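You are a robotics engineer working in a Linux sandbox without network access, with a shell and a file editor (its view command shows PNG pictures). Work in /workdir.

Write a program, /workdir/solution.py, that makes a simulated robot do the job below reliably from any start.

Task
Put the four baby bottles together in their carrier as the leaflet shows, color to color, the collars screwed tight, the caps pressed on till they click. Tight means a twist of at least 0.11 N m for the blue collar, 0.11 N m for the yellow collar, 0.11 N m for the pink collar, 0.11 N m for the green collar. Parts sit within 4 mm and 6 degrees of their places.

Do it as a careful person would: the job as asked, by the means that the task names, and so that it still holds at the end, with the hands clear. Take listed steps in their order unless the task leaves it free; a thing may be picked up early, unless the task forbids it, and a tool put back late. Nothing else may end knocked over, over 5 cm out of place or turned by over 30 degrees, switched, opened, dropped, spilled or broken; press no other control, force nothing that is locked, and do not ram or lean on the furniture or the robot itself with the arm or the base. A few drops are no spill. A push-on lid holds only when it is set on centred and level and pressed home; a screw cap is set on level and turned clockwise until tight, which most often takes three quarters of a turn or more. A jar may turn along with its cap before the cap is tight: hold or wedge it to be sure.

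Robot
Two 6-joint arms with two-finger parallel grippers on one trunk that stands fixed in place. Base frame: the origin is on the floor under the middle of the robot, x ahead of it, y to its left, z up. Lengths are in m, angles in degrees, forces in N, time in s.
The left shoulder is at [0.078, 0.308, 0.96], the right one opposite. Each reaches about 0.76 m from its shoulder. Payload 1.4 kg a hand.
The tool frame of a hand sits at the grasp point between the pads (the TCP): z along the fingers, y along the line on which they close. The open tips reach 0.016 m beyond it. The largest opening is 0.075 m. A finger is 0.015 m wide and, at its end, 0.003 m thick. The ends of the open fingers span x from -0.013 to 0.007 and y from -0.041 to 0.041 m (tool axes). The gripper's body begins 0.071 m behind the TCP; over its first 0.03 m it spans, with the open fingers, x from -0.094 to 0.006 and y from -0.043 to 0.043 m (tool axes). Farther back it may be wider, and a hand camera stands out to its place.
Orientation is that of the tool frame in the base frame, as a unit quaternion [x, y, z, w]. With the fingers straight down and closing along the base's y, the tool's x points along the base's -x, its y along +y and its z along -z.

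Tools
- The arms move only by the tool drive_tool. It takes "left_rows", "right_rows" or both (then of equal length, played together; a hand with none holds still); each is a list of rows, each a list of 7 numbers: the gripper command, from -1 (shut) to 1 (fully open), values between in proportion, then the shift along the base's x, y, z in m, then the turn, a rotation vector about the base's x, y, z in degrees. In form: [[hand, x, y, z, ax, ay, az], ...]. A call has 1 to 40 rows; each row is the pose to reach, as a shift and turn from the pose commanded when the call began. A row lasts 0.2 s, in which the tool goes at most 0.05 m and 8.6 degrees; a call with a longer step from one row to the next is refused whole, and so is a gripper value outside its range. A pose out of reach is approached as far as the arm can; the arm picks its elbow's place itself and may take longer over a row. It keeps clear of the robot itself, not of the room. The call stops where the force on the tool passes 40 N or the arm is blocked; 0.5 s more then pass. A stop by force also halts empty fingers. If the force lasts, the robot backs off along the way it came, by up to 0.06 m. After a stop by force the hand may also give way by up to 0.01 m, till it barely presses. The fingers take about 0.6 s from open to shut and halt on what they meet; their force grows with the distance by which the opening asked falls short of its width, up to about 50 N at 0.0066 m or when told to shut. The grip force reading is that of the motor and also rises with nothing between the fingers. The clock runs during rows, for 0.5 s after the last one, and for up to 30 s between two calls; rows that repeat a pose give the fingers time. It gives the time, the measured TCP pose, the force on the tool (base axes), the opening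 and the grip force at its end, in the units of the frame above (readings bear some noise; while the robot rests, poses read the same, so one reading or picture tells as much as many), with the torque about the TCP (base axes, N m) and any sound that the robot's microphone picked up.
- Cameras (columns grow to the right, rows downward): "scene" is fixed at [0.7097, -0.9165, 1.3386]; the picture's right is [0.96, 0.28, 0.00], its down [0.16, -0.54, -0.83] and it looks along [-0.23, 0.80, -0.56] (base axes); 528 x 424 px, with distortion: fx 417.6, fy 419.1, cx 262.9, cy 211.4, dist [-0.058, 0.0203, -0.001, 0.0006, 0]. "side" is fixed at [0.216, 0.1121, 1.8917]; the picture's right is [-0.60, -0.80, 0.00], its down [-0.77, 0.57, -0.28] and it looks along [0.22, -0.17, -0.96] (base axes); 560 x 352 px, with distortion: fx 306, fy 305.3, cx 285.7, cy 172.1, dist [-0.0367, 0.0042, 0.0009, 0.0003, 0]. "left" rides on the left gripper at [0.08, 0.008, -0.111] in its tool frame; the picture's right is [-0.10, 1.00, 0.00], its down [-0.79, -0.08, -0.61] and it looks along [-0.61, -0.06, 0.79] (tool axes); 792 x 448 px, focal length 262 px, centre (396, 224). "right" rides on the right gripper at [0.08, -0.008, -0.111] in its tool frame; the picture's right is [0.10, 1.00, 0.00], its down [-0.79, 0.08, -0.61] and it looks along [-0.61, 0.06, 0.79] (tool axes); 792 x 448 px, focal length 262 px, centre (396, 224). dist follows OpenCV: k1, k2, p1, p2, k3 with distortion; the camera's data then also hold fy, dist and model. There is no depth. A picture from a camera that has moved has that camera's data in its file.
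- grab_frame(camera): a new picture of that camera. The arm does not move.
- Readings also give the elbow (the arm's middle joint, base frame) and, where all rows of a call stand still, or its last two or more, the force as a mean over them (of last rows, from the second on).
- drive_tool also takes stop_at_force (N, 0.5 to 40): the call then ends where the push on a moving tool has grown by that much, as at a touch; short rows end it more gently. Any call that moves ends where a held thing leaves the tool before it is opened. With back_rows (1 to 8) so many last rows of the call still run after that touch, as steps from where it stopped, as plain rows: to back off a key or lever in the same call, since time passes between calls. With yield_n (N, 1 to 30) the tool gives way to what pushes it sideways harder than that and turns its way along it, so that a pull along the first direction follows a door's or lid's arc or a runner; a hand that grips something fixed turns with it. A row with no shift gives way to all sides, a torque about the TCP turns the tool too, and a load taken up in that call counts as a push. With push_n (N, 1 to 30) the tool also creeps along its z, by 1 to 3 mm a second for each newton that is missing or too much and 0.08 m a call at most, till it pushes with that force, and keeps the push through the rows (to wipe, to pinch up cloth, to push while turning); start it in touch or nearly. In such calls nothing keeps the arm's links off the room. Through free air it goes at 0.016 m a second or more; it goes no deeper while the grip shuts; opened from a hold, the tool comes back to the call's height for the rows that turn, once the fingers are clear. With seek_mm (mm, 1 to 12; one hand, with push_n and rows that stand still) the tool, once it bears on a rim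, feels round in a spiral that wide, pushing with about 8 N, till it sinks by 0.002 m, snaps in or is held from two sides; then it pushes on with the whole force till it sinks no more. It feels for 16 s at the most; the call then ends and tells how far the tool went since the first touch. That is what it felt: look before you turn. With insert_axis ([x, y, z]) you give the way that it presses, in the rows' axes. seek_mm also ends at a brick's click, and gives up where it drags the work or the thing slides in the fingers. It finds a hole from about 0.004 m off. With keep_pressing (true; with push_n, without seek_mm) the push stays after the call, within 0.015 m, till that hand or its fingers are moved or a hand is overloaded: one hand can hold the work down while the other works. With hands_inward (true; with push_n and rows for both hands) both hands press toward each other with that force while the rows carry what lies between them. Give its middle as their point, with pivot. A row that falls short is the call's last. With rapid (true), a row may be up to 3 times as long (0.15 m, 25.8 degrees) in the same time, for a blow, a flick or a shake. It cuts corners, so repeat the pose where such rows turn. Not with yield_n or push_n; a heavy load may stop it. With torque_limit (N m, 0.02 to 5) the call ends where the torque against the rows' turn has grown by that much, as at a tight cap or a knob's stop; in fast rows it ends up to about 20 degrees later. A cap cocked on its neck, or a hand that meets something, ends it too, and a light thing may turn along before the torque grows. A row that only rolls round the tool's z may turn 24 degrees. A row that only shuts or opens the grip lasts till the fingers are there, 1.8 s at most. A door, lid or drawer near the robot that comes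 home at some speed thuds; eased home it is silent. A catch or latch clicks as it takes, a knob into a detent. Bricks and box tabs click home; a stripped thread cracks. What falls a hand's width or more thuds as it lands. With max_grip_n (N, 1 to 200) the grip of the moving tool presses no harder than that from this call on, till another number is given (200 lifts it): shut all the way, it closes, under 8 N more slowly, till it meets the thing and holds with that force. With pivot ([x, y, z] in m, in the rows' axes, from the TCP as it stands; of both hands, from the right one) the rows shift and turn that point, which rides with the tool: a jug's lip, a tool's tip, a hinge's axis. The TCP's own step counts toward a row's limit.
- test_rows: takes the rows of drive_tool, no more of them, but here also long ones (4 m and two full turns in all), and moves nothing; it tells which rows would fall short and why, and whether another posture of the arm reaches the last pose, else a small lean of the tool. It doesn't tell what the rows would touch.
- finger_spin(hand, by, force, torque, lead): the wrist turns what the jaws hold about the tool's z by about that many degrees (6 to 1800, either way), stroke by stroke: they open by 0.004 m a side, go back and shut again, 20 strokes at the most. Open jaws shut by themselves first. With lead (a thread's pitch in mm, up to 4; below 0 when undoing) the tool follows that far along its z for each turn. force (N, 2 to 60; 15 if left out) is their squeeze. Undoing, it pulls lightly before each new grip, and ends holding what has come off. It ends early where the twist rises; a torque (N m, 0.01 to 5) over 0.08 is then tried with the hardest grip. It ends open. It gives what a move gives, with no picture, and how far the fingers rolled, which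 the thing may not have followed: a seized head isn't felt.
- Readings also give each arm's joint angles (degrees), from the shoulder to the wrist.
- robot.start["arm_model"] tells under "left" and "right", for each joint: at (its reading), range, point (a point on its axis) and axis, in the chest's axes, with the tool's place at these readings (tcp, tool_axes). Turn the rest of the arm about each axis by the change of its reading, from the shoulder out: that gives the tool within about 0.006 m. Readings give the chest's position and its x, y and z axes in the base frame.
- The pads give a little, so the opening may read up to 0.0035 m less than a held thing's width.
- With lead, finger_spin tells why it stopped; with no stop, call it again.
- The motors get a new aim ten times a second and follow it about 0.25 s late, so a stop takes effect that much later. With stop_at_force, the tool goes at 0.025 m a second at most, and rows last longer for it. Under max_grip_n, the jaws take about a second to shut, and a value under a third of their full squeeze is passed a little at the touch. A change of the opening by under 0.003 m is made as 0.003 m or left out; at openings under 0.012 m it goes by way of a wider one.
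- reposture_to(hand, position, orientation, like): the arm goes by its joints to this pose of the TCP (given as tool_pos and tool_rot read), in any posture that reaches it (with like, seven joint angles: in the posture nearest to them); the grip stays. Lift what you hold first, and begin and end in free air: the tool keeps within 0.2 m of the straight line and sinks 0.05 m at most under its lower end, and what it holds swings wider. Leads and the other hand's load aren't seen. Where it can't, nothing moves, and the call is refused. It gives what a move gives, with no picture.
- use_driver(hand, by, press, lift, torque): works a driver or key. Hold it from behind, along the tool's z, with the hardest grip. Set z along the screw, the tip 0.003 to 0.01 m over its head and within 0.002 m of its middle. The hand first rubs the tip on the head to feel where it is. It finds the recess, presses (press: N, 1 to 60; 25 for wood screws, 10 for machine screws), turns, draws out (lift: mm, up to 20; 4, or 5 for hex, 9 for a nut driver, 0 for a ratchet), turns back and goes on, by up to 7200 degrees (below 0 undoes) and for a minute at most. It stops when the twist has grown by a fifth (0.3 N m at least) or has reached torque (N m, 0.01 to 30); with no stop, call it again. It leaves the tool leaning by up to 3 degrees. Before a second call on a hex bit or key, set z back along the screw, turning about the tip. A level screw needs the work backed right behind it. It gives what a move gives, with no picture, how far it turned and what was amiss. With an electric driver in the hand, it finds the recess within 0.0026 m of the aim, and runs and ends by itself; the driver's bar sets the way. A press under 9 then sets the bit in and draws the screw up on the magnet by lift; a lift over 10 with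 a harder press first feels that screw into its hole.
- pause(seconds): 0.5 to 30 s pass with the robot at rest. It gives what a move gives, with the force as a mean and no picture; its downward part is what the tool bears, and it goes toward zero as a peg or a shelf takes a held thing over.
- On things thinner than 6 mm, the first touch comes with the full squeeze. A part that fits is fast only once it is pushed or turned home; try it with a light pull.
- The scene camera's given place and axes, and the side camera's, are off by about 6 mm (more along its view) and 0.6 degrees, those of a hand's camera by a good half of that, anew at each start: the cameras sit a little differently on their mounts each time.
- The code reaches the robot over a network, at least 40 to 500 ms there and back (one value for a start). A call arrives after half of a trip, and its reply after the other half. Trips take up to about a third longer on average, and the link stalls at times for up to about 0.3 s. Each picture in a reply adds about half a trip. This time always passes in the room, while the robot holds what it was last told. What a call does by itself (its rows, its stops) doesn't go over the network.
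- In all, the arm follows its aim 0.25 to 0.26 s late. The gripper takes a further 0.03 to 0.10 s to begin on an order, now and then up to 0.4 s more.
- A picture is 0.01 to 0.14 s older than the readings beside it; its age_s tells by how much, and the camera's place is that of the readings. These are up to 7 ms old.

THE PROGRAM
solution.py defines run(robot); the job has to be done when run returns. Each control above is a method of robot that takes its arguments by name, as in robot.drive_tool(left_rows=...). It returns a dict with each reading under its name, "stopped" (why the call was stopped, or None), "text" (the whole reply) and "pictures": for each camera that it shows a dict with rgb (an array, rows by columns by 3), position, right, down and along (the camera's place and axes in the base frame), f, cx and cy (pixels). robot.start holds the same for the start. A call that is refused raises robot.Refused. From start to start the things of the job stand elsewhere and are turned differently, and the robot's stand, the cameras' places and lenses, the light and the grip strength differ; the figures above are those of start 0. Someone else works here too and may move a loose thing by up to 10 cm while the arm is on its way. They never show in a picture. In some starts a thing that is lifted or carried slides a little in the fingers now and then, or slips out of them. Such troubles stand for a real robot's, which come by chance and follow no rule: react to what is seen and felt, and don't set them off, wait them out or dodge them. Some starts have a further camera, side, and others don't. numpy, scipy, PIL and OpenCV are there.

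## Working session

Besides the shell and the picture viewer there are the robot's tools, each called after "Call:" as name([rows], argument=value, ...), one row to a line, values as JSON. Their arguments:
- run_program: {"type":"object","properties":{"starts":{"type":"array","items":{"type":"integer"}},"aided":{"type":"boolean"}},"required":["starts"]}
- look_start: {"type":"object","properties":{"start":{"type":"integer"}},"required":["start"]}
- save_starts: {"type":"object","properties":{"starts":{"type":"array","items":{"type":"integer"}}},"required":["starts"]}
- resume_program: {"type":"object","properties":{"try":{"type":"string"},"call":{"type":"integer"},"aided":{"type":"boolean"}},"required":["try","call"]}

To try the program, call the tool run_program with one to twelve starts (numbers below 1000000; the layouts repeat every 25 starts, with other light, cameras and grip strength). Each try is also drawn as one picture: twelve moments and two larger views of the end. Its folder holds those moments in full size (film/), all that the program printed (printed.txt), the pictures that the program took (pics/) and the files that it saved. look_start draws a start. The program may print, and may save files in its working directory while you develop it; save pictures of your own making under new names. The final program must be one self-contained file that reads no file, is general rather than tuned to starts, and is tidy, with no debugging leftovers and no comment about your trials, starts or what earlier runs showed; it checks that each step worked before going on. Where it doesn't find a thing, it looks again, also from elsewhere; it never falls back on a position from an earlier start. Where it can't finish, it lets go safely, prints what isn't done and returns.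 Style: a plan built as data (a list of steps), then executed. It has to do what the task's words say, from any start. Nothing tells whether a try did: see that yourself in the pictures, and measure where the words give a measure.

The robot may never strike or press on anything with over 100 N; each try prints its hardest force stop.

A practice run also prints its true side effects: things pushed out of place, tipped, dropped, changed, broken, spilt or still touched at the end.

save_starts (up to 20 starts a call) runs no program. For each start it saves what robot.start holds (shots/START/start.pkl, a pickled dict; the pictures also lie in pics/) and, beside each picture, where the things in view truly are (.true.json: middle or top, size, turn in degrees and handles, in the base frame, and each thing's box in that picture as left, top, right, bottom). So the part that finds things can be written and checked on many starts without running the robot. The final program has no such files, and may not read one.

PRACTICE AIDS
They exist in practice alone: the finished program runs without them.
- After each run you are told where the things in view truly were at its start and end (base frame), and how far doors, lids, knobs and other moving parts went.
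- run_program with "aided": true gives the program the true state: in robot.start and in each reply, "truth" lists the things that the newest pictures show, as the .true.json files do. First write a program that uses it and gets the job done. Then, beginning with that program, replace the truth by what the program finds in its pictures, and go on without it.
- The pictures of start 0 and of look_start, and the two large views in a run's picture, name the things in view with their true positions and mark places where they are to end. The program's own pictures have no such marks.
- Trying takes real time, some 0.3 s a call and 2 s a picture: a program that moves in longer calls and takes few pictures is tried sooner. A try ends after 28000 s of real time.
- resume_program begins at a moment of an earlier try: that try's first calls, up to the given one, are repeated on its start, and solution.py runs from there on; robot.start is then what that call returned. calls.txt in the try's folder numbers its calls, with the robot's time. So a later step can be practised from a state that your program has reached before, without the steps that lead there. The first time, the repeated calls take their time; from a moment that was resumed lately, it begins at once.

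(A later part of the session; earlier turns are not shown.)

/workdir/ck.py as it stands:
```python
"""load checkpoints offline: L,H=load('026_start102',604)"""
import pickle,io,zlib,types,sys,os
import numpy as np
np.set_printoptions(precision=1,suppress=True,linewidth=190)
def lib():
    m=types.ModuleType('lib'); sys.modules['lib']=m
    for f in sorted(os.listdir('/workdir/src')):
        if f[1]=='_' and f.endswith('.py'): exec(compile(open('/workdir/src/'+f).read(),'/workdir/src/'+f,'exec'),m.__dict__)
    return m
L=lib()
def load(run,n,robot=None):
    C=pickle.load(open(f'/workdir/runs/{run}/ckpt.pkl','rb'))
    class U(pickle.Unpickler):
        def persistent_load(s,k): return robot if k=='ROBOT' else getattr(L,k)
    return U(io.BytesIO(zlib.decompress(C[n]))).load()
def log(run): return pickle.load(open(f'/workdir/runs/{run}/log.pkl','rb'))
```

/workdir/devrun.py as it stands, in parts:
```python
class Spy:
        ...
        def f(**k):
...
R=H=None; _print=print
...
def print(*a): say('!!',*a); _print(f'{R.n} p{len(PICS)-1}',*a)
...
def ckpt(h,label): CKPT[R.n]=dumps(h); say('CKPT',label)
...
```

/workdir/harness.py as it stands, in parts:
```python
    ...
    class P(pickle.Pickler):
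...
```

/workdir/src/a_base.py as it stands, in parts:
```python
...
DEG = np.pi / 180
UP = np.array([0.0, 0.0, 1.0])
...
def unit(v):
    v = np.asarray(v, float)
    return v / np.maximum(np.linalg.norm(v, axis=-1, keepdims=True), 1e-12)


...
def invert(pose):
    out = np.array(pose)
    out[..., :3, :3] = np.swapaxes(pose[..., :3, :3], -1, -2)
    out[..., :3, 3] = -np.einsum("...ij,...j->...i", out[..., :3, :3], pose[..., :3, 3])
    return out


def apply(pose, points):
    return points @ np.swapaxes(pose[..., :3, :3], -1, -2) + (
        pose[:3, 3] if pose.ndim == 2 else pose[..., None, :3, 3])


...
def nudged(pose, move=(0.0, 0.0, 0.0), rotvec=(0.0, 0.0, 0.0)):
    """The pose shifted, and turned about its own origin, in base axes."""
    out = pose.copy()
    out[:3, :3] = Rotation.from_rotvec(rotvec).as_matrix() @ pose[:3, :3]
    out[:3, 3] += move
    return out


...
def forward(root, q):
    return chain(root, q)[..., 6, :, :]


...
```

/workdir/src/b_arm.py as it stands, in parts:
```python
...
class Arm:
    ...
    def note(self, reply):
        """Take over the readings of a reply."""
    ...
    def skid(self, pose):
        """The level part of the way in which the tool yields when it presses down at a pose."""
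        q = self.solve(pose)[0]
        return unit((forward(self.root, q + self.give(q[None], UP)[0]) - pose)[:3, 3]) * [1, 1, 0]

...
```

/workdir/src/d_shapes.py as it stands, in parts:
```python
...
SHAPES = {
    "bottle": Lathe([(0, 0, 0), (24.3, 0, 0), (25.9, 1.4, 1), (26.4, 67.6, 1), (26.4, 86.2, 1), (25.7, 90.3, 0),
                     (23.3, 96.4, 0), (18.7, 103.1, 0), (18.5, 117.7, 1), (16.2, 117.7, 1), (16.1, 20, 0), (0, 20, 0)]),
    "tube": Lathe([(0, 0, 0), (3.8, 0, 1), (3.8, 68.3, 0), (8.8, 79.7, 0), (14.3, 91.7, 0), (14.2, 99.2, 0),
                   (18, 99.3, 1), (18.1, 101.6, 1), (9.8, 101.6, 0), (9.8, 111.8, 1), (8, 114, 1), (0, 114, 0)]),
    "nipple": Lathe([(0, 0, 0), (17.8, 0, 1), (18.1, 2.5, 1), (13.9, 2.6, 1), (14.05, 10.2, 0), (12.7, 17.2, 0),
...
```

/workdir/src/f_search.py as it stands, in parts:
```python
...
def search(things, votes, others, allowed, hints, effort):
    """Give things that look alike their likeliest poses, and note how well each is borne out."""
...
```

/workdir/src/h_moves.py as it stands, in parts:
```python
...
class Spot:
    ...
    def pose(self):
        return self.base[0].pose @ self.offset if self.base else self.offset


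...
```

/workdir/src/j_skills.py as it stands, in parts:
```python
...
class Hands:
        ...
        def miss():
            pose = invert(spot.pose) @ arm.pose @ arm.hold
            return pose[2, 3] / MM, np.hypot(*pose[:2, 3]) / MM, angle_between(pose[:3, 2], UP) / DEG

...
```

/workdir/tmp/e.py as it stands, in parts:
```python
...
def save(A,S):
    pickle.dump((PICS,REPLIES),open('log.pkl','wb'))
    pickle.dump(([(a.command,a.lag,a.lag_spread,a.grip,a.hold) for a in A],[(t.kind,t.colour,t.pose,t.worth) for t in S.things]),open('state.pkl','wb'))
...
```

```bash
cd /workdir && cat > t60.py <<'EOF'
from ck import *
from lib import *
import glob
np.set_printoptions(precision=1,suppress=True,linewidth=200)
allv=[]
for run in sorted(glob.glob('runs/03[23]_start*')):
    run=run[5:]; C=pickle.load(open(f'runs/{run}/ckpt.pkl','rb')); P,R=log(run); pose={}; prev=None; top=[]
    lab={}
    for l in open(f'runs/{run}/detail.txt'):
        if 'CKPT' in l: lab[int(l.split()[0])]=' '.join(l.split()[4:])
    cur=''; keys=sorted(C); ki=0; out=[]
    for n,nm,k,o in R:
        while ki<len(keys) and keys[ki]<n:
            if lab.get(keys[ki],'').startswith(('screw','press')):
                H=load(run,keys[ki]); pose={a.name:forward(a.nominal_root,a.command) for a in H.arms}
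            else: pose={}
            cur=lab.get(keys[ki],''); ki+=1
        if not pose or nm!='drive_tool': 
            if nm!='drive_tool': pose={}
            continue
        name='left' if 'left_rows' in k else 'right'
        r=np.array(k[name+'_rows'])[-1]; pose[name]=nudged(pose[name],r[1:4],r[4:]*DEG)
        d=np.linalg.norm(pose[name][:3,3]-o[name+'_tool_pos'])*1e3
        out.append((n,cur,d,o[name+'_ft_force'][2]))
    for a,b in zip(out,out[1:]):
        if a[2]>76: print(run,a[0],a[1],'lead %.1f Fz %.1f -> next lead %.1f Fz %.1f'%(a[2],a[3],b[2],b[3]))
    allv+=[(x[2],x[3],x[1].startswith('press')) for x in out]
v=np.array(allv)
for p in (0,1):
    for lo,hi in ((16,24),(24,40)):
        m=(v[:,2]==p)&(v[:,1]>lo)&(v[:,1]<hi); print('press' if p else 'screw',lo,hi,m.sum(),np.percentile(v[m,0],[0,10,50,90,99,100]))
EOF
OMP_NUM_THREADS=1 python t60.py
```

```text
032_start148 471 screw collar blue lead 78.6 Fz 26.7 -> next lead 2.9 Fz -0.1
032_start148 545 screw collar yellow lead 80.7 Fz 28.4 -> next lead 78.8 Fz 27.6
032_start148 546 screw collar yellow lead 78.8 Fz 27.6 -> next lead 83.5 Fz 27.6
032_start148 547 screw collar yellow lead 83.5 Fz 27.6 -> next lead 2.3 Fz -0.2
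032_start148 615 screw collar pink lead 97.0 Fz 25.7 -> next lead 98.0 Fz 25.9
032_start148 616 screw collar pink lead 98.0 Fz 25.9 -> next lead 99.9 Fz 24.7
032_start148 617 screw collar pink lead 99.9 Fz 24.7 -> next lead 1.7 Fz -1.1
032_start149 482 screw collar blue lead 78.5 Fz 27.7 -> next lead 73.2 Fz 28.8
032_start149 484 screw collar blue lead 76.2 Fz 27.7 -> next lead 2.6 Fz -2.3
032_start149 548 screw collar yellow lead 80.1 Fz 28.6 -> next lead 77.6 Fz 27.6
032_start149 549 screw collar yellow lead 77.6 Fz 27.6 -> next lead 77.3 Fz 25.9
032_start149 550 screw collar yellow lead 77.3 Fz 25.9 -> next lead 3.7 Fz 0.4
032_start149 619 screw collar pink lead 77.6 Fz 26.7 -> next lead 81.8 Fz 27.2
032_start149 620 screw collar pink lead 81.8 Fz 27.2 -> next lead 4.6 Fz -0.6
032_start149 685 screw collar green lead 76.4 Fz 26.9 -> next lead 84.3 Fz 27.1
032_start149 686 screw collar green lead 84.3 Fz 27.1 -> next lead 4.5 Fz -1.7
032_start151 477 screw collar yellow lead 98.7 Fz 27.2 -> next lead 98.0 Fz 27.0
032_start151 478 screw collar yellow lead 98.0 Fz 27.0 -> next lead 100.7 Fz 28.5
032_start151 479 screw collar yellow lead 100.7 Fz 28.5 -> next lead 3.9 Fz 0.2
032_start154 606 screw collar pink lead 82.2 Fz 24.7 -> next lead 79.2 Fz 23.1
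032_start154 607 screw collar pink lead 79.2 Fz 23.1 -> next lead 81.5 Fz 23.1
032_start154 608 screw collar pink lead 81.5 Fz 23.1 -> next lead 3.1 Fz 0.0
032_start154 672 screw collar green lead 92.0 Fz 23.9 -> next lead 89.9 Fz 22.4
032_start154 673 screw collar green lead 89.9 Fz 22.4 -> next lead 92.1 Fz 23.7
032_start154 674 screw collar green lead 92.1 Fz 23.7 -> next lead 3.6 Fz -0.4
032_start154 704 press cap blue lead 77.9 Fz 27.9 -> next lead 4.4 Fz 0.3
032_start154 764 press cap pink lead 77.7 Fz 26.4 -> next lead 3.8 Fz 2.8
032_start154 791 press cap green lead 97.8 Fz 27.5 -> next lead 3.8 Fz 0.8
032_start156 542 screw collar yellow lead 85.1 Fz 28.6 -> next lead 80.5 Fz 27.5
032_start156 543 screw collar yellow lead 80.5 Fz 27.5 -> next lead 81.5 Fz 27.1
032_start156 544 screw collar yellow lead 81.5 Fz 27.1 -> next lead 3.1 Fz -0.1
032_start157 370 screw collar blue lead 95.6 Fz 27.2 -> next lead 97.8 Fz 26.2
032_start157 371 screw collar blue lead 97.8 Fz 26.2 -> next lead 103.1 Fz 25.2
032_start157 372 screw collar blue lead 103.1 Fz 25.2 -> next lead 6.6 Fz 0.0
032_start157 650 screw collar yellow lead 78.3 Fz 26.8 -> next lead 76.9 Fz 26.9
032_start157 651 screw collar yellow lead 76.9 Fz 26.9 -> next lead 86.3 Fz 25.4
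032_start157 652 screw collar yellow lead 86.3 Fz 25.4 -> next lead 4.8 Fz 0.4
032_start158 569 screw collar pink lead 83.3 Fz 26.0 -> next lead 86.0 Fz 25.7
032_start158 570 screw collar pink lead 86.0 Fz 25.7 -> next lead 90.1 Fz 25.0
032_start158 571 screw collar pink lead 90.1 Fz 25.0 -> next lead 1.9 Fz -0.1
032_start158 637 screw collar green lead 91.7 Fz 27.3 -> next lead 93.4 Fz 25.0
032_start158 638 screw collar green lead 93.4 Fz 25.0 -> next lead 98.6 Fz 25.6
032_start158 639 screw collar green lead 98.6 Fz 25.6 -> next lead 3.6 Fz 0.4
032_start159 600 screw collar pink lead 83.9 Fz 25.0 -> next lead 88.2 Fz 26.8
032_start159 601 screw collar pink lead 88.2 Fz 26.8 -> next lead 92.7 Fz 25.6
032_start159 602 screw collar pink lead 92.7 Fz 25.6 -> next lead 4.7 Fz -1.1
032_start159 675 screw collar green lead 97.8 Fz 26.5 -> next lead 99.4 Fz 25.6
032_start159 676 screw collar green lead 99.4 Fz 25.6 -> next lead 103.1 Fz 24.9
032_start159 677 screw collar green lead 103.1 Fz 24.9 -> next lead 6.5 Fz 0.4
032_start164 602 screw collar pink lead 77.2 Fz 26.9 -> next lead 79.6 Fz 27.0
032_start164 603 screw collar pink lead 79.6 Fz 27.0 -> next lead 5.1 Fz 0.7
032_start164 668 screw collar green lead 82.3 Fz 26.4 -> next lead 75.7 Fz 26.3
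032_start164 670 screw collar green lead 81.3 Fz 27.4 -> next lead 4.4 Fz -0.6
032_start166 722 press cap pink lead 77.6 Fz 28.5 -> next lead 2.3 Fz -1.1
032_start171 531 screw collar pink lead 78.7 Fz 28.8 -> next lead 80.4 Fz 27.3
032_start171 532 screw collar pink lead 80.4 Fz 27.3 -> next lead 78.7 Fz 27.5
032_start171 533 screw collar pink lead 78.7 Fz 27.5 -> next lead 5.9 Fz 0.1
032_start171 606 screw collar green lead 77.3 Fz 30.8 -> next lead 79.4 Fz 29.0
032_start171 607 screw collar green lead 79.4 Fz 29.0 -> next lead 83.6 Fz 30.1
032_start171 608 screw collar green lead 83.6 Fz 30.1 -> next lead 2.5 Fz 0.1
033_start175 590 screw collar pink lead 84.7 Fz 28.3 -> next lead 79.7 Fz 27.1
033_start175 591 screw collar pink lead 79.7 Fz 27.1 -> next lead 81.2 Fz 25.7
033_start175 592 screw collar pink lead 81.2 Fz 25.7 -> next lead 4.0 Fz 0.2
033_start177 473 screw collar blue lead 90.3 Fz 27.1 -> next lead 89.5 Fz 24.1
033_start177 474 screw collar blue lead 89.5 Fz 24.1 -> next lead 94.1 Fz 25.3
033_start177 475 screw collar blue lead 94.1 Fz 25.3 -> next lead 2.0 Fz 0.9
033_start177 543 screw collar yellow lead 76.5 Fz 27.6 -> next lead 76.5 Fz 26.2
033_start177 544 screw collar yellow lead 76.5 Fz 26.2 -> next lead 85.5 Fz 27.0
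033_start177 545 screw collar yellow lead 85.5 Fz 27.0 -> next lead 1.7 Fz 1.6
033_start177 612 screw collar pink lead 81.3 Fz 26.9 -> next lead 79.6 Fz 27.0
033_start177 613 screw collar pink lead 79.6 Fz 27.0 -> next lead 81.4 Fz 26.7
033_start177 614 screw collar pink lead 81.4 Fz 26.7 -> next lead 6.0 Fz 0.1
033_start177 716 press cap blue lead 91.4 Fz 27.7 -> next lead 6.4 Fz -0.6
033_start178 419 screw collar blue lead 102.3 Fz 26.7 -> next lead 98.8 Fz 24.5
033_start178 420 screw collar blue lead 98.8 Fz 24.5 -> next lead 102.7 Fz 23.8
033_start178 421 screw collar blue lead 102.7 Fz 23.8 -> next lead 3.1 Fz 0.1
033_start178 494 screw collar yellow lead 91.9 Fz 26.0 -> next lead 94.4 Fz 26.3
033_start178 495 screw collar yellow lead 94.4 Fz 26.3 -> next lead 98.2 Fz 25.3
033_start178 496 screw collar yellow lead 98.2 Fz 25.3 -> next lead 5.5 Fz 0.6
033_start178 563 screw collar pink lead 93.0 Fz 28.5 -> next lead 83.9 Fz 27.1
033_start178 564 screw collar pink lead 83.9 Fz 27.1 -> next lead 84.0 Fz 26.4
033_start178 565 screw collar pink lead 84.0 Fz 26.4 -> next lead 3.3 Fz -0.5
033_start178 674 press cap blue lead 90.6 Fz 18.8 -> next lead 5.5 Fz -0.9
033_start178 705 press cap yellow lead 83.1 Fz 19.3 -> next lead 10.6 Fz -2.2
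033_start178 736 press cap pink lead 88.7 Fz 20.0 -> next lead 7.5 Fz -2.4
033_start180 555 screw collar pink lead 78.6 Fz 25.7 -> next lead 84.9 Fz 27.0
033_start180 556 screw collar pink lead 84.9 Fz 27.0 -> next lead 88.7 Fz 26.7
033_start180 557 screw collar pink lead 88.7 Fz 26.7 -> next lead 2.8 Fz -0.4
033_start180 622 screw collar green lead 86.0 Fz 26.5 -> next lead 82.2 Fz 26.6
033_start180 623 screw collar green lead 82.2 Fz 26.6 -> next lead 89.9 Fz 27.5
033_start180 624 screw collar green lead 89.9 Fz 27.5 -> next lead 3.3 Fz 0.0
033_start185 424 screw collar blue lead 81.2 Fz 27.4 -> next lead 83.6 Fz 26.3
033_start185 425 screw collar blue lead 83.6 Fz 26.3 -> next lead 87.6 Fz 27.2
033_start185 426 screw collar blue lead 87.6 Fz 27.2 -> next lead 4.0 Fz -0.5
033_start185 491 screw collar yellow lead 80.0 Fz 28.5 -> next lead 83.4 Fz 28.6
033_start185 492 screw collar yellow lead 83.4 Fz 28.6 -> next lead 3.0 Fz -1.1
033_start185 558 screw collar pink lead 79.5 Fz 27.2 -> next lead 77.6 Fz 28.5
033_start185 559 screw collar pink lead 77.6 Fz 28.5 -> next lead 78.7 Fz 28.7
033_start185 560 screw collar pink lead 78.7 Fz 28.7 -> next lead 2.2 Fz 1.4
033_start185 711 screw collar green lead 84.0 Fz 28.0 -> next lead 77.1 Fz 26.9
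033_start185 712 screw collar green lead 77.1 Fz 26.9 -> next lead 79.8 Fz 26.6
033_start185 713 screw collar green lead 79.8 Fz 26.6 -> next lead 3.6 Fz -0.4
033_start186 474 screw collar yellow lead 81.4 Fz 26.3 -> next lead 75.7 Fz 26.0
033_start186 476 screw collar yellow lead 77.9 Fz 25.7 -> next lead 4.2 Fz 0.2
033_start187 601 screw collar pink lead 85.1 Fz 27.4 -> next lead 76.5 Fz 25.2
033_start187 602 screw collar pink lead 76.5 Fz 25.2 -> next lead 75.9 Fz 24.9
033_start187 669 screw collar green lead 103.7 Fz 26.4 -> next lead 105.4 Fz 27.3
033_start187 670 screw collar green lead 105.4 Fz 27.3 -> next lead 109.2 Fz 25.3
033_start187 671 screw collar green lead 109.2 Fz 25.3 -> next lead 6.0 Fz 0.1
033_start188 549 screw collar yellow lead 96.2 Fz 25.6 -> next lead 97.2 Fz 25.6
033_start188 550 screw collar yellow lead 97.2 Fz 25.6 -> next lead 99.4 Fz 24.2
033_start188 551 screw collar yellow lead 99.4 Fz 24.2 -> next lead 2.5 Fz -0.1
033_start190 544 screw collar yellow lead 78.5 Fz 26.7 -> next lead 69.3 Fz 24.6
033_start190 617 screw collar pink lead 79.4 Fz 25.1 -> next lead 2.1 Fz -0.1
033_start190 684 screw collar green lead 79.9 Fz 25.4 -> next lead 81.3 Fz 25.3
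033_start190 685 screw collar green lead 81.3 Fz 25.3 -> next lead 85.6 Fz 24.3
033_start190 686 screw collar green lead 85.6 Fz 24.3 -> next lead 2.3 Fz -0.3
033_start192 593 screw collar pink lead 85.4 Fz 25.8 -> next lead 83.5 Fz 27.4
033_start192 594 screw collar pink lead 83.5 Fz 27.4 -> next lead 93.1 Fz 27.9
033_start192 595 screw collar pink lead 93.1 Fz 27.9 -> next lead 1.1 Fz 0.1
033_start193 364 screw collar blue lead 80.1 Fz 27.9 -> next lead 87.7 Fz 0.1
033_start193 365 screw collar blue lead 87.7 Fz 0.1 -> next lead 88.5 Fz 0.8
033_start193 366 screw collar blue lead 88.5 Fz 0.8 -> next lead 92.3 Fz 0.1
033_start193 367 screw collar blue lead 92.3 Fz 0.1 -> next lead 84.8 Fz 2.1
033_start193 368 screw collar blue lead 84.8 Fz 2.1 -> next lead 4.0 Fz 1.2
033_start193 432 screw collar yellow lead 99.5 Fz 27.8 -> next lead 101.0 Fz 27.6
033_start193 433 screw collar yellow lead 101.0 Fz 27.6 -> next lead 103.1 Fz 26.1
033_start193 434 screw collar yellow lead 103.1 Fz 26.1 -> next lead 4.2 Fz 0.9
033_start194 393 screw collar blue lead 81.5 Fz 24.7 -> next lead 78.0 Fz 24.4
033_start194 394 screw collar blue lead 78.0 Fz 24.4 -> next lead 81.2 Fz 24.0
033_start194 395 screw collar blue lead 81.2 Fz 24.0 -> next lead 5.1 Fz 0.2
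033_start194 462 screw collar yellow lead 91.2 Fz 27.8 -> next lead 91.8 Fz 27.0
033_start194 463 screw collar yellow lead 91.8 Fz 27.0 -> next lead 97.1 Fz 25.8
033_start194 464 screw collar yellow lead 97.1 Fz 25.8 -> next lead 3.3 Fz 0.8
screw 16 24 1928 [ 28.3  41.8  54.8  65.8  71.3 102.7]
screw 24 40 287 [ 32.8  44.8  69.1  93.2 103.2 109.2]
press 16 24 99 [29.2 34.6 53.  67.4 88.8 90.6]
press 24 40 15 [45.4 50.3 71.9 86.  96.9 97.8]
```

```bash
cd /workdir && cat > t61.py <<'EOF'
import pickle,glob,numpy as np
np.set_printoptions(precision=2,suppress=True,linewidth=200)
V=[]
for run in sorted(glob.glob('runs/02[6-9]_start*')+glob.glob('runs/03[0-3]_start*')):
    try: P,R=pickle.load(open(run+'/log.pkl','rb'))
    except Exception as e: continue
    gaps=[]
    for a,b in zip(R,R[1:]):
        if a[1]==b[1]=='drive_tool' and b[0]==a[0]+1:
            name='left' if 'left_rows' in b[2] else 'right'
            rows=np.array(b[2][name+'_rows']); F=np.array(a[3][name+'_ft_force']); G=np.array(b[3][name+'_ft_force'])
            if F[2]>15 and np.linalg.norm(rows[-1,1:4])<.025:
                gap=b[3]['time_s']-a[3]['time_s']-.2*len(rows)-.5
                gaps.append(gap); V.append((gap,np.linalg.norm(F),G[2],np.linalg.norm(a[3][name+'_moment'])))
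                if G[2]<10: print(run,a[0],'gap %.2f'%gap,F,G,a[3][name+'_moment'],a[3]['stopped'],b[3]['stopped'])
    if gaps: print('   ',run,len(gaps),np.percentile(gaps,[0,50,90,100]))
V=np.array(V); m=V[:,1]>24
print(m.sum(),np.sort(V[m,0])[-20:]); print(np.sort(V[:,1])[-10:]); print(np.sort(V[:,3])[-10:])
EOF
python t61.py; sed -n 360,370p runs/033_start193/calls.txt | cut -c1-200
```

```text
runs/026_start102 616 gap 0.30 [ 0.  -0.7 18.6] [ 0.4 -0.3  6.2] [0.28, 0.04, 0.06] None None
    runs/026_start102 42 [-0.3  0.4  0.4  5.1]
    runs/026_start111 40 [0.2 0.3 0.3 0.8]
    runs/028_start112 45 [-0.   0.1  0.1  0.6]
    runs/028_start113 40 [0.1 0.2 0.2 0.2]
    runs/028_start115 39 [0.4 0.4 0.5 0.6]
    runs/028_start117 42 [0.1 0.1 0.2 0.2]
    runs/028_start118 37 [-0.   0.1  0.1  0.6]
    runs/028_start119 30 [0.2 0.3 0.4 0.4]
runs/028_start120 224 gap 0.10 [ 1.  -1.4 16. ] [ 1.7 -1.   1.5] [0.11, -0.34, -0.1] None None
    runs/028_start120 41 [0.1 0.1 0.2 0.4]
    runs/029_start122 70 [-0.   0.1  0.1  0.1]
    runs/029_start123 52 [-0.   0.1  0.1  2.7]
    runs/029_start125 74 [-0.   0.1  0.1  0.2]
    runs/029_start128 72 [0.4 0.5 0.5 0.7]
    runs/029_start130 66 [0.1 0.2 0.2 0.4]
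    runs/029_start131 70 [0.2 0.3 0.3 0.4]
    runs/029_start135 74 [-0.   0.1  0.1  0.2]
    runs/029_start137 76 [0.1 0.2 0.2 0.2]
    runs/029_start144 72 [0.1 0.1 0.2 0.3]
    runs/032_start147 68 [0.1 0.2 0.3 0.3]
    runs/032_start148 69 [0.1 0.2 0.2 0.4]
    runs/032_start149 68 [0.1  0.1  0.13 0.2 ]
    runs/032_start151 75 [0.3 0.4 0.4 0.5]
    runs/032_start154 71 [0.1 0.2 0.2 0.3]
    runs/032_start156 69 [0.3 0.4 0.4 0.5]
    runs/032_start157 66 [0.4 0.4 0.5 0.5]
    runs/032_start158 72 [0.2 0.2 0.3 0.3]
    runs/032_start159 70 [0.1 0.1 0.2 0.2]
    runs/032_start164 69 [0.1 0.2 0.2 0.3]
    runs/032_start166 73 [0.2 0.2 0.3 0.4]
    runs/032_start171 72 [0.2 0.3 0.3 0.3]
    runs/033_start175 72 [0.1 0.1 0.2 0.2]
    runs/033_start177 67 [-0.   0.1  0.1  0.2]
    runs/033_start178 73 [0.4 0.5 0.6 0.7]
    runs/033_start180 64 [0.3 0.4 0.5 0.5]
    runs/033_start185 69 [0.3 0.4 0.5 0.6]
    runs/033_start186 69 [0.2 0.3 0.4 0.5]
    runs/033_start187 68 [0.1 0.2 0.2 0.3]
    runs/033_start188 71 [0.  0.1 0.2 0.2]
    runs/033_start190 68 [0.1 0.1 0.2 0.2]
    runs/033_start192 69 [0.4 0.5 0.6 0.6]
runs/033_start193 364 gap 0.80 [ 1.7 -4.7 27.9] [-4.6 -2.8  0.1] [-0.2, -0.1, 0.23] None None
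    runs/033_start193 89 [0.2 0.2 0.3 0.8]
    runs/033_start194 72 [0.3 0.3 0.4 0.4]
347 [0.5 0.5 0.5 0.5 0.5 0.5 0.5 0.5 0.5 0.5 0.5 0.5 0.5 0.6 0.6 0.6 0.6 0.6 0.6 0.8]
[29.37 29.39 29.44 29.51 29.84 30.7  31.48 31.81 32.3  33.08]
[0.76 0.78 0.82 0.82 0.84 0.85 0.9  0.93 0.93 0.95]
360 725.8 s drive_tool
361 727.3 s drive_tool
362 728.8 s drive_tool
363 732.2 s drive_tool
364 734.6 s drive_tool
365 737.5 s drive_tool
366 740.0 s drive_tool
367 741.3 s drive_tool
368 743.0 s drive_tool
369 743.9 s reposture_to
370 749.0 s drive_tool
```

```bash
cd /workdir && cat > t62.py <<'EOF'
from ck import *
from lib import *
import glob
np.set_printoptions(precision=1,suppress=True,linewidth=200)
V=[]
for run in sorted(glob.glob('runs/03[23]_start*')):
    run=run[5:]; C=pickle.load(open(f'runs/{run}/ckpt.pkl','rb')); P,R=log(run); pose={}
    keys=sorted(C); ki=0
    for n,nm,k,o in R:
        while ki<len(keys) and keys[ki]<n:
            H=load(run,keys[ki]); pose={a.name:forward(a.nominal_root,a.command) for a in H.arms}; ki+=1
        if nm!='drive_tool' or o['stopped'] or 'out of reach' in o['text']: pose={}
        if not pose: continue
        name='left' if 'left_rows' in k else 'right'
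        r=np.array(k[name+'_rows'])[-1]; pose[name]=nudged(pose[name],r[1:4],r[4:]*DEG)
        d=np.linalg.norm(pose[name][:3,3]-o[name+'_tool_pos'])*1e3; F=np.linalg.norm(o[name+'_ft_force'])
        V.append((d,F,int(run[-3:]),n))
V=np.array(V); np.save('tmp/lead.npy',V)
for lo in (0,1,2,3,4,5,6,8,10,13,16,20,24):
    m=(V[:,1]>=lo)&(V[:,1]<lo+(1 if lo<6 else 2 if lo<10 else 3 if lo<16 else 4 if lo<24 else 20))
    if m.any(): i=np.argsort(V[m,0])[-3:]; print(lo,m.sum(),np.percentile(V[m,0],[50,99]),V[m][i].tolist().__repr__() if 0 else [(round(a),int(c),int(d)) for a,b,c,d in V[m][i]])
EOF
OMP_NUM_THREADS=1 python t62.py
```

```text
0 785 [ 3.8 10.9] [(13, 185, 268), (14, 185, 259), (16, 149, 320)]
1 3436 [ 5.6 13.6] [(17, 185, 381), (18, 151, 725), (18, 175, 534)]
2 2907 [ 5.4 15. ] [(18, 187, 103), (18, 149, 321), (20, 157, 127)]
3 1755 [ 4.4 16.3] [(27, 147, 382), (28, 158, 325), (30, 171, 320)]
4 1119 [ 4.6 19.7] [(27, 151, 336), (28, 188, 67), (88, 193, 366)]
5 770 [ 4.7 21.3] [(26, 178, 68), (29, 175, 67), (88, 193, 365)]
6 635 [ 4.5 21. ] [(25, 158, 505), (26, 158, 297), (28, 158, 288)]
8 123 [ 4.  17.8] [(17, 186, 268), (18, 157, 324), (19, 185, 67)]
10 27 [ 4.3 21. ] [(19, 178, 585), (19, 178, 596), (22, 187, 67)]
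13 14 [57.  66.1] [(64, 157, 352), (64, 194, 385), (66, 186, 466)]
16 1418 [54.3 70.8] [(72, 187, 647), (83, 178, 705), (91, 178, 674)]
20 612 [55.1 73.1] [(82, 154, 608), (89, 178, 736), (90, 154, 673)]
24 307 [ 70.8 103.1] [(104, 187, 669), (105, 187, 670), (109, 187, 671)]
```

```bash
cd /workdir && python - <<'EOF'
import re,glob
for run in sorted(glob.glob('runs/033_start*')):
    L=open(run+'/detail.txt').read().split('\n'); cur=None
    for l in L:
        if ' take ' in l:
            if cur and (len(cur)>4): print(*cur,sep='\n      ')
            cur=[run[-3:]+' '+' '.join(l.split()[3:10])] if ' cap ' in l else None; lay=False
        elif cur is not None:
            if ' lay ' in l: lay=True
            if lay and ('slid' in l or 'inserted' in l): cur.append(l.split(None,3)[0]+' '+l.split(None,3)[3][:60])
            if lay and 'sits' in l and len(cur)%2==1: cur.append(l.split(None,3)[3][:90]); lay=False
    if cur and len(cur)>4: print(*cur,sep='\n      ')
EOF
```

```text
175 take green cap right cost0.1 w46 lean23
      774 slid miss[0.5 3.7 7.2] F[1.9 2.8 5.5]
      776 inserted cap False rise3.4 aside1.1 tilt1.1
      785 slid miss[1.7 3.7 3.2] F[2.6 2.  4.8]
      786 inserted cap True rise-1.6 aside1.5 tilt0.7
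      sits green cap True s0.77 n99 miss[-0.7  0.6 -1.7] a1.0
177 take pink cap right cost0.8 w46 lean-22
      786 slid miss[-5.1  1.2 12. ] F[3.2 0.7 7. ]
      788 inserted cap False rise5.8 aside5.9 tilt1.5
      797 slid miss[-1.5  0.6 11. ] F[1.5 0.3 5.6]
      799 inserted cap False rise7.2 aside2.3 tilt1.6
      808 slid miss[-2.5  1.9 11.3] F[1.3 0.1 5.4]
      810 inserted cap False rise6.8 aside5.0 tilt2.2
      819 slid miss[-1.9  1.1 11. ] F[ 2.6 -0.9  5.9]
      821 inserted cap False rise6.8 aside2.5 tilt2.2
      827 slid miss[-0.1  0.   2.6] F[-5.8 -1.3  2. ]
178 take green cap right cost0.1 w46 lean15
      754 slid miss[1.2 3.4 5.9] F[0.7 0.4 5. ]
      755 inserted cap False rise-0.2 aside1.0 tilt5.6
      764 slid miss[1.5 1.  6.2] F[0.1 0.3 4.4]
      766 inserted cap True rise0.5 aside2.2 tilt3.8
      sits green cap True s0.76 n104 miss[ 1.2  0.1 -1.5] a0.4
180 take yellow cap right cost0.3 w46 lean38
      673 slid miss[0.8 2.1 8.5] F[3.  4.9 1.8]
      675 inserted cap False rise4.3 aside6.5 tilt2.1
      684 slid miss[3.1 4.7 6.7] F[0.4 1.7 3.4]
      687 inserted cap True rise0.9 aside0.7 tilt4.5
      sits yellow cap True s0.67 n98 miss[-0.7  0.1 -3. ] a1.3
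180 take pink cap right cost0.9 w46 lean-30
      717 slid miss[2.6 1.6 6.8] F[0.6 3.2 4.5]
      719 inserted cap False rise3.0 aside1.7 tilt1.2
      728 slid miss[ 5.   2.8 11.5] F[1.8 1.5 4.1]
      730 inserted cap False rise7.4 aside3.2 tilt1.6
      739 slid miss[ 2.   2.1 11.3] F[0.6 0.2 4. ]
      741 inserted cap False rise7.5 aside3.7 tilt1.9
      750 slid miss[ 2.4  3.7 10.3] F[ 0.4 -0.9  4.7]
      752 inserted cap True rise2.5 aside2.7 tilt1.8
      sits pink cap True s0.65 n108 miss[-2.2  1.5  1.7] a2.0
185 take yellow cap right cost0.3 w46 lean38
      765 slid miss[4.  7.4 8.2] F[3.  1.8 4.6]
      767 inserted cap False rise3.2 aside5.9 tilt1.8
      776 slid miss[4.5 4.9 8.1] F[1.6 1.7 3.8]
      779 inserted cap True rise-0.6 aside1.2 tilt1.0
      sits yellow cap True s0.82 n97 miss[ 1.8 -0.3 -1.3] a0.1
185 take pink cap right cost0.6 w46 lean-15
      809 slid miss[ 2.1 -0.2  5.3] F[1.  2.3 3.3]
      810 inserted cap False rise1.6 aside2.6 tilt4.5
      820 slid miss[-2.9  5.5  9.9] F[2.8 2.9 3.2]
      823 inserted cap True rise1.2 aside3.5 tilt3.9
      sits pink cap True s0.77 n112 miss[-0.5 -1.8  1.7] a2.6
187 take blue cap right cost0.3 w46 lean38
      692 slid miss[0.8 5.  8.1] F[0.6 1.5 3.9]
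      694 inserted cap False rise3.1 aside4.7 tilt1.5
      703 slid miss[0.6 6.  8.4] F[0.3 1.4 3. ]
      705 inserted cap False rise4.5 aside2.5 tilt1.5
      714 slid miss[2.1 2.4 3.9] F[0.2 0.9 1.9]
      715 inserted cap True rise-2.5 aside0.7 tilt0.9
      sits blue cap True s0.81 n97 miss[ 0.9 -0.4 -2.3] a0.4 T[ 0.1 -2.2 -0.7] tilt 0/0
193 take blue cap right cost0.0 w46 lean7
      702 slid miss[ 1.6 -1.2  6.9] F[2.7 3.1 5.9]
      704 inserted cap False rise3.2 aside1.3 tilt0.7
      713 slid miss[1.3 0.3 2.5] F[ 0.  -0.1  3.6]
      714 inserted cap True rise-1.3 aside2.5 tilt0.2
      sits blue cap True s0.72 n104 miss[-0.3  1.6 -0.7] a1.1 T[-3.6 -2.2  0.5] tilt 1/0
193 take pink cap right cost0.1 w46 lean15
      773 slid miss[0.8 2.4 6.6] F[1.9 3.3 4.7]
      775 inserted cap False rise2.9 aside3.3 tilt1.3
      784 slid miss[2.4 0.5 1.7] F[1.2 2.  5.7]
      785 inserted cap True rise-1.7 aside1.4 tilt0.5
      sits pink cap True s0.68 n101 miss[-0.9  1.3 -0.6] a0.9
194 take pink cap right cost0.1 w46 lean7
      742 slid miss[2.1 0.6 4.9] F[1.7 0.7 4.6]
      743 inserted cap False rise0.1 aside2.8 tilt4.7
      752 slid miss[0.8 1.  2.7] F[ 1.9 -0.1  4. ]
      753 inserted cap True rise-0.8 aside2.6 tilt0.4
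      sits pink cap True s0.69 n103 miss[ 0.6 -1.7 -1.2] a0.6
```

```bash
cd /workdir && cat > t63.py <<'EOF'
from ck import *
from lib import *
import glob,re
np.set_printoptions(precision=1,suppress=True,linewidth=200)
KIND=sys.argv[1]
rows=[]
for run in sorted(glob.glob('runs/03[2-9]_start*')):
    run=run[5:]; C=pickle.load(open(f'runs/{run}/ckpt.pkl','rb')); P,R=log(run); RR={n:(nm,k,o) for n,nm,k,o in R}
    H=load(run,sorted(C)[1]); arms={a.name:a for a in H.arms}
    lines=open(f'runs/{run}/detail.txt').read().split('\n'); kind=None; k=0
    for i,l in enumerate(lines):
        if ' take ' in l: w=l.split(); kind=w[5]; colour=w[4]; hand=w[6]; lean=int(re.search(r'lean(\S+)',l)[1]); lay=False; k=0
        if ' lay ' in l: lay=True
        if kind==KIND and lay and 'slid' in l and any('inserted' in x for x in lines[i+1:i+4]):
            n=int(l.split()[0]); p=int(l.split()[2][1:]); pic=P[p]; miss=np.array(re.search(r'miss\[(.*?)\]',l)[1].split(),float); k+=1
            ins=[x for x in lines[i+1:i+4] if 'inserted' in x][0].split(None,5)[5]
            held=[f for f in pic['fits'] if f['held']][-1]; base=[f for f in pic['fits'] if not f['held']]
            tr=[t for t in pic['truth'] if KIND in t['name'].split()[-1]]; m=apply(held['pose'],SHAPES[KIND].middle)
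            t=min(tr,key=lambda t:np.linalg.norm(m-t['centre']),default=None)
            arm=arms[hand]; tool=pic['pose']@invert(pic['mount']); sk=arm.skid(tool); out=unit(sk); side=np.cross(UP,out)
            d=None
            if t is not None and np.linalg.norm(m-t['centre'])<.015:
                below=[u for u in pic['truth'] if u is not t and np.hypot(*(np.array(u['centre'])-m)[:2])<.015 and u['centre'][2]<m[2]]
                top=max(below,key=lambda u:u['centre'][2])
                arm.note(RR[max(x for x in RR if x<pic['n'])][2]); p0=np.array(arm.reply[hand+'_tool_pos']); p1=np.array(RR[max(x for x in RR if x<n)][2][hand+'_tool_pos'])
                e=(np.array(t['centre'])+p1-p0-top['centre'])*1e3; d=np.array([e@out,e@side])
            rows.append((lean,run[:3],run[-3:],colour,k,np.linalg.norm(sk).round(2),d,np.array([miss@out,miss@side,miss[2]-4]),base[-1]['thing'][0] if base else '',ins))
for r in sorted(rows,key=lambda r:r[:3]):
    if r[6] is not None or '-a' in sys.argv: print(*r)
for run in sorted({r[1] for r in rows}):
    for lo,hi in ((-90,-1),(0,10),(11,25),(26,90)):
        q=[r for r in rows if r[1]==run and lo<=r[0]<=hi and r[4]==1]
        if q: print(run,lo,hi,len(q),'stirred',sum(r[7][2]>2.2 for r in q),'False',sum(r[9].startswith('False') for r in q),'mean miss',np.mean([r[7] for r in q],0))
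EOF
OMP_NUM_THREADS=1 python t63.py cap
```

```text
0 032 147 blue 1 0.09 [-1.8 -0.2] [ 1.7 -0.2 -0.7] bottle True rise-0.3 aside2.1 tilt0.7
0 032 151 blue 1 0.11 [-1.6  0.8] [ 0.2  0.6 -2. ] bottle True rise-2.2 aside1.6 tilt1.1
0 032 164 blue 1 0.21 [-1.5  0.4] [ 0.3 -0.3  2.6] bottle True rise2.6 aside0.5 tilt3.8
0 032 171 blue 1 0.07 [0.4 0.5] [ 0.6 -0.6  0.4] bottle True rise-0.1 aside1.8 tilt0.9
0 033 175 blue 1 0.05 [-0.6  0.9] [ 0.3  1.9 -1.5] bottle True rise-1.3 aside1.7 tilt1.2
0 033 190 blue 1 0.06 [-0.4  0.3] [ 0.5  0.4 -1.1] bottle True rise-1.4 aside1.2 tilt0.7
7 032 149 blue 1 0.29 [ 3.5 -1.8] [ 0.7 -0.3 -0.2] bottle True rise-0.0 aside2.4 tilt1.1
7 032 154 blue 1 0.26 [3.3 0. ] [-0.8  0.6 -0.5] bottle True rise-0.6 aside2.3 tilt0.5
7 032 158 blue 1 0.28 [ 0.2 -1.5] [ 0.9 -0.3 -0.7] bottle True rise-1.0 aside1.4 tilt1.2
7 033 177 blue 1 0.23 [0.6 1.3] [ 0.8 -1.8 -1.7] bottle True rise-1.0 aside3.0 tilt0.9
7 033 186 blue 1 0.25 [-0.8  1.4] [-0.4 -1.7 -1.2] bottle True rise-0.7 aside1.6 tilt2.6
7 033 188 blue 1 0.27 [ 2.  -2.6] [0.1 0.9 0.1] bottle True rise0.1 aside2.4 tilt0.8
7 033 193 blue 1 0.29 [ 2.1 -0.4] [ 0.8 -1.8  2.9] bottle False rise3.2 aside1.3 tilt0.7
7 033 193 blue 2 0.39 [ 0.1 -0.5] [ 1.3 -0.4 -1.5] bottle True rise-1.3 aside2.5 tilt0.2
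15 032 157 blue 1 0.43 [0.6 0.2] [ 4.3 -2.2  0.6] bottle True rise0.3 aside3.2 tilt4.4
15 032 157 blue 1 0.48 [-2.   1.2] [ 1.   0.4 -1.9] bottle True rise-2.9 aside0.5 tilt0.8
23 032 148 blue 1 0.48 [2.1 0. ] [ 2.7 -1.9 -0.2] bottle True rise-1.2 aside1.5 tilt1.2
23 032 156 blue 1 0.53 [-0.1  1. ] [ 1.6 -0.6  2. ] bottle True rise1.5 aside1.7 tilt1.3
23 032 166 blue 1 0.5 [-0.2  1.2] [ 0.7 -1.2 -1.9] bottle True rise-2.1 aside1.2 tilt0.9
23 033 194 blue 1 0.5 [-0.5 -1.7] [ 2.  -0.2 -1.2] bottle True rise-1.6 aside1.1 tilt0.5
30 033 192 blue 1 0.52 [-2.3  0.2] [ 1.3  0.2 -1.2] bottle True rise-1.7 aside0.7 tilt1.2
38 032 159 blue 1 0.48 [ 1.2 -1. ] [ 1.   1.5 -0.7] bottle True rise-1.2 aside1.0 tilt0.4
38 033 177 blue 1 0.49 [-3.6  4.2] [2.5 0.6 3.5] bottle True rise2.8 aside4.3 tilt0.9
38 033 187 blue 1 0.51 [ 3.  -1.2] [4.8 1.5 4.1] bottle False rise3.1 aside4.7 tilt1.5
38 033 187 blue 2 0.51 [-0.7 -2.5] [5.6 2.1 4.4] bottle False rise4.5 aside2.5 tilt1.5
38 033 187 blue 3 0.51 [1.5 2.1] [ 3.1 -0.8 -0.1] bottle True rise-2.5 aside0.7 tilt0.9
45 033 180 blue 1 0.7 [ 1.8 -2.2] [ 1.8 -1.  -0.3] bottle True rise-1.0 aside0.7 tilt1.1
52 033 178 blue 1 0.42 [ 1.1 -0.2] [ 1.3 -3.4 -1.7] bottle True rise-2.0 aside0.8 tilt1.2
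52 033 185 blue 1 0.41 [-0.   3.1] [ 2.  -0.7 -0.7] bottle True rise-1.8 aside0.8 tilt1.1
032 0 10 24 stirred 3 False 2 mean miss [ 0.6 -0.1 -0.4]
032 11 25 16 stirred 0 False 0 mean miss [ 1.5 -0.4 -1.2]
032 26 90 11 stirred 3 False 2 mean miss [3.  0.1 0.5]
033 -90 -1 3 stirred 2 False 3 mean miss [2.4 1.4 4. ]
033 0 10 16 stirred 1 False 2 mean miss [ 0.3  0.2 -0.7]
033 11 25 15 stirred 6 False 3 mean miss [1.9 0.9 0.4]
033 26 90 16 stirred 8 False 3 mean miss [ 3.6 -0.3  1.7]
```

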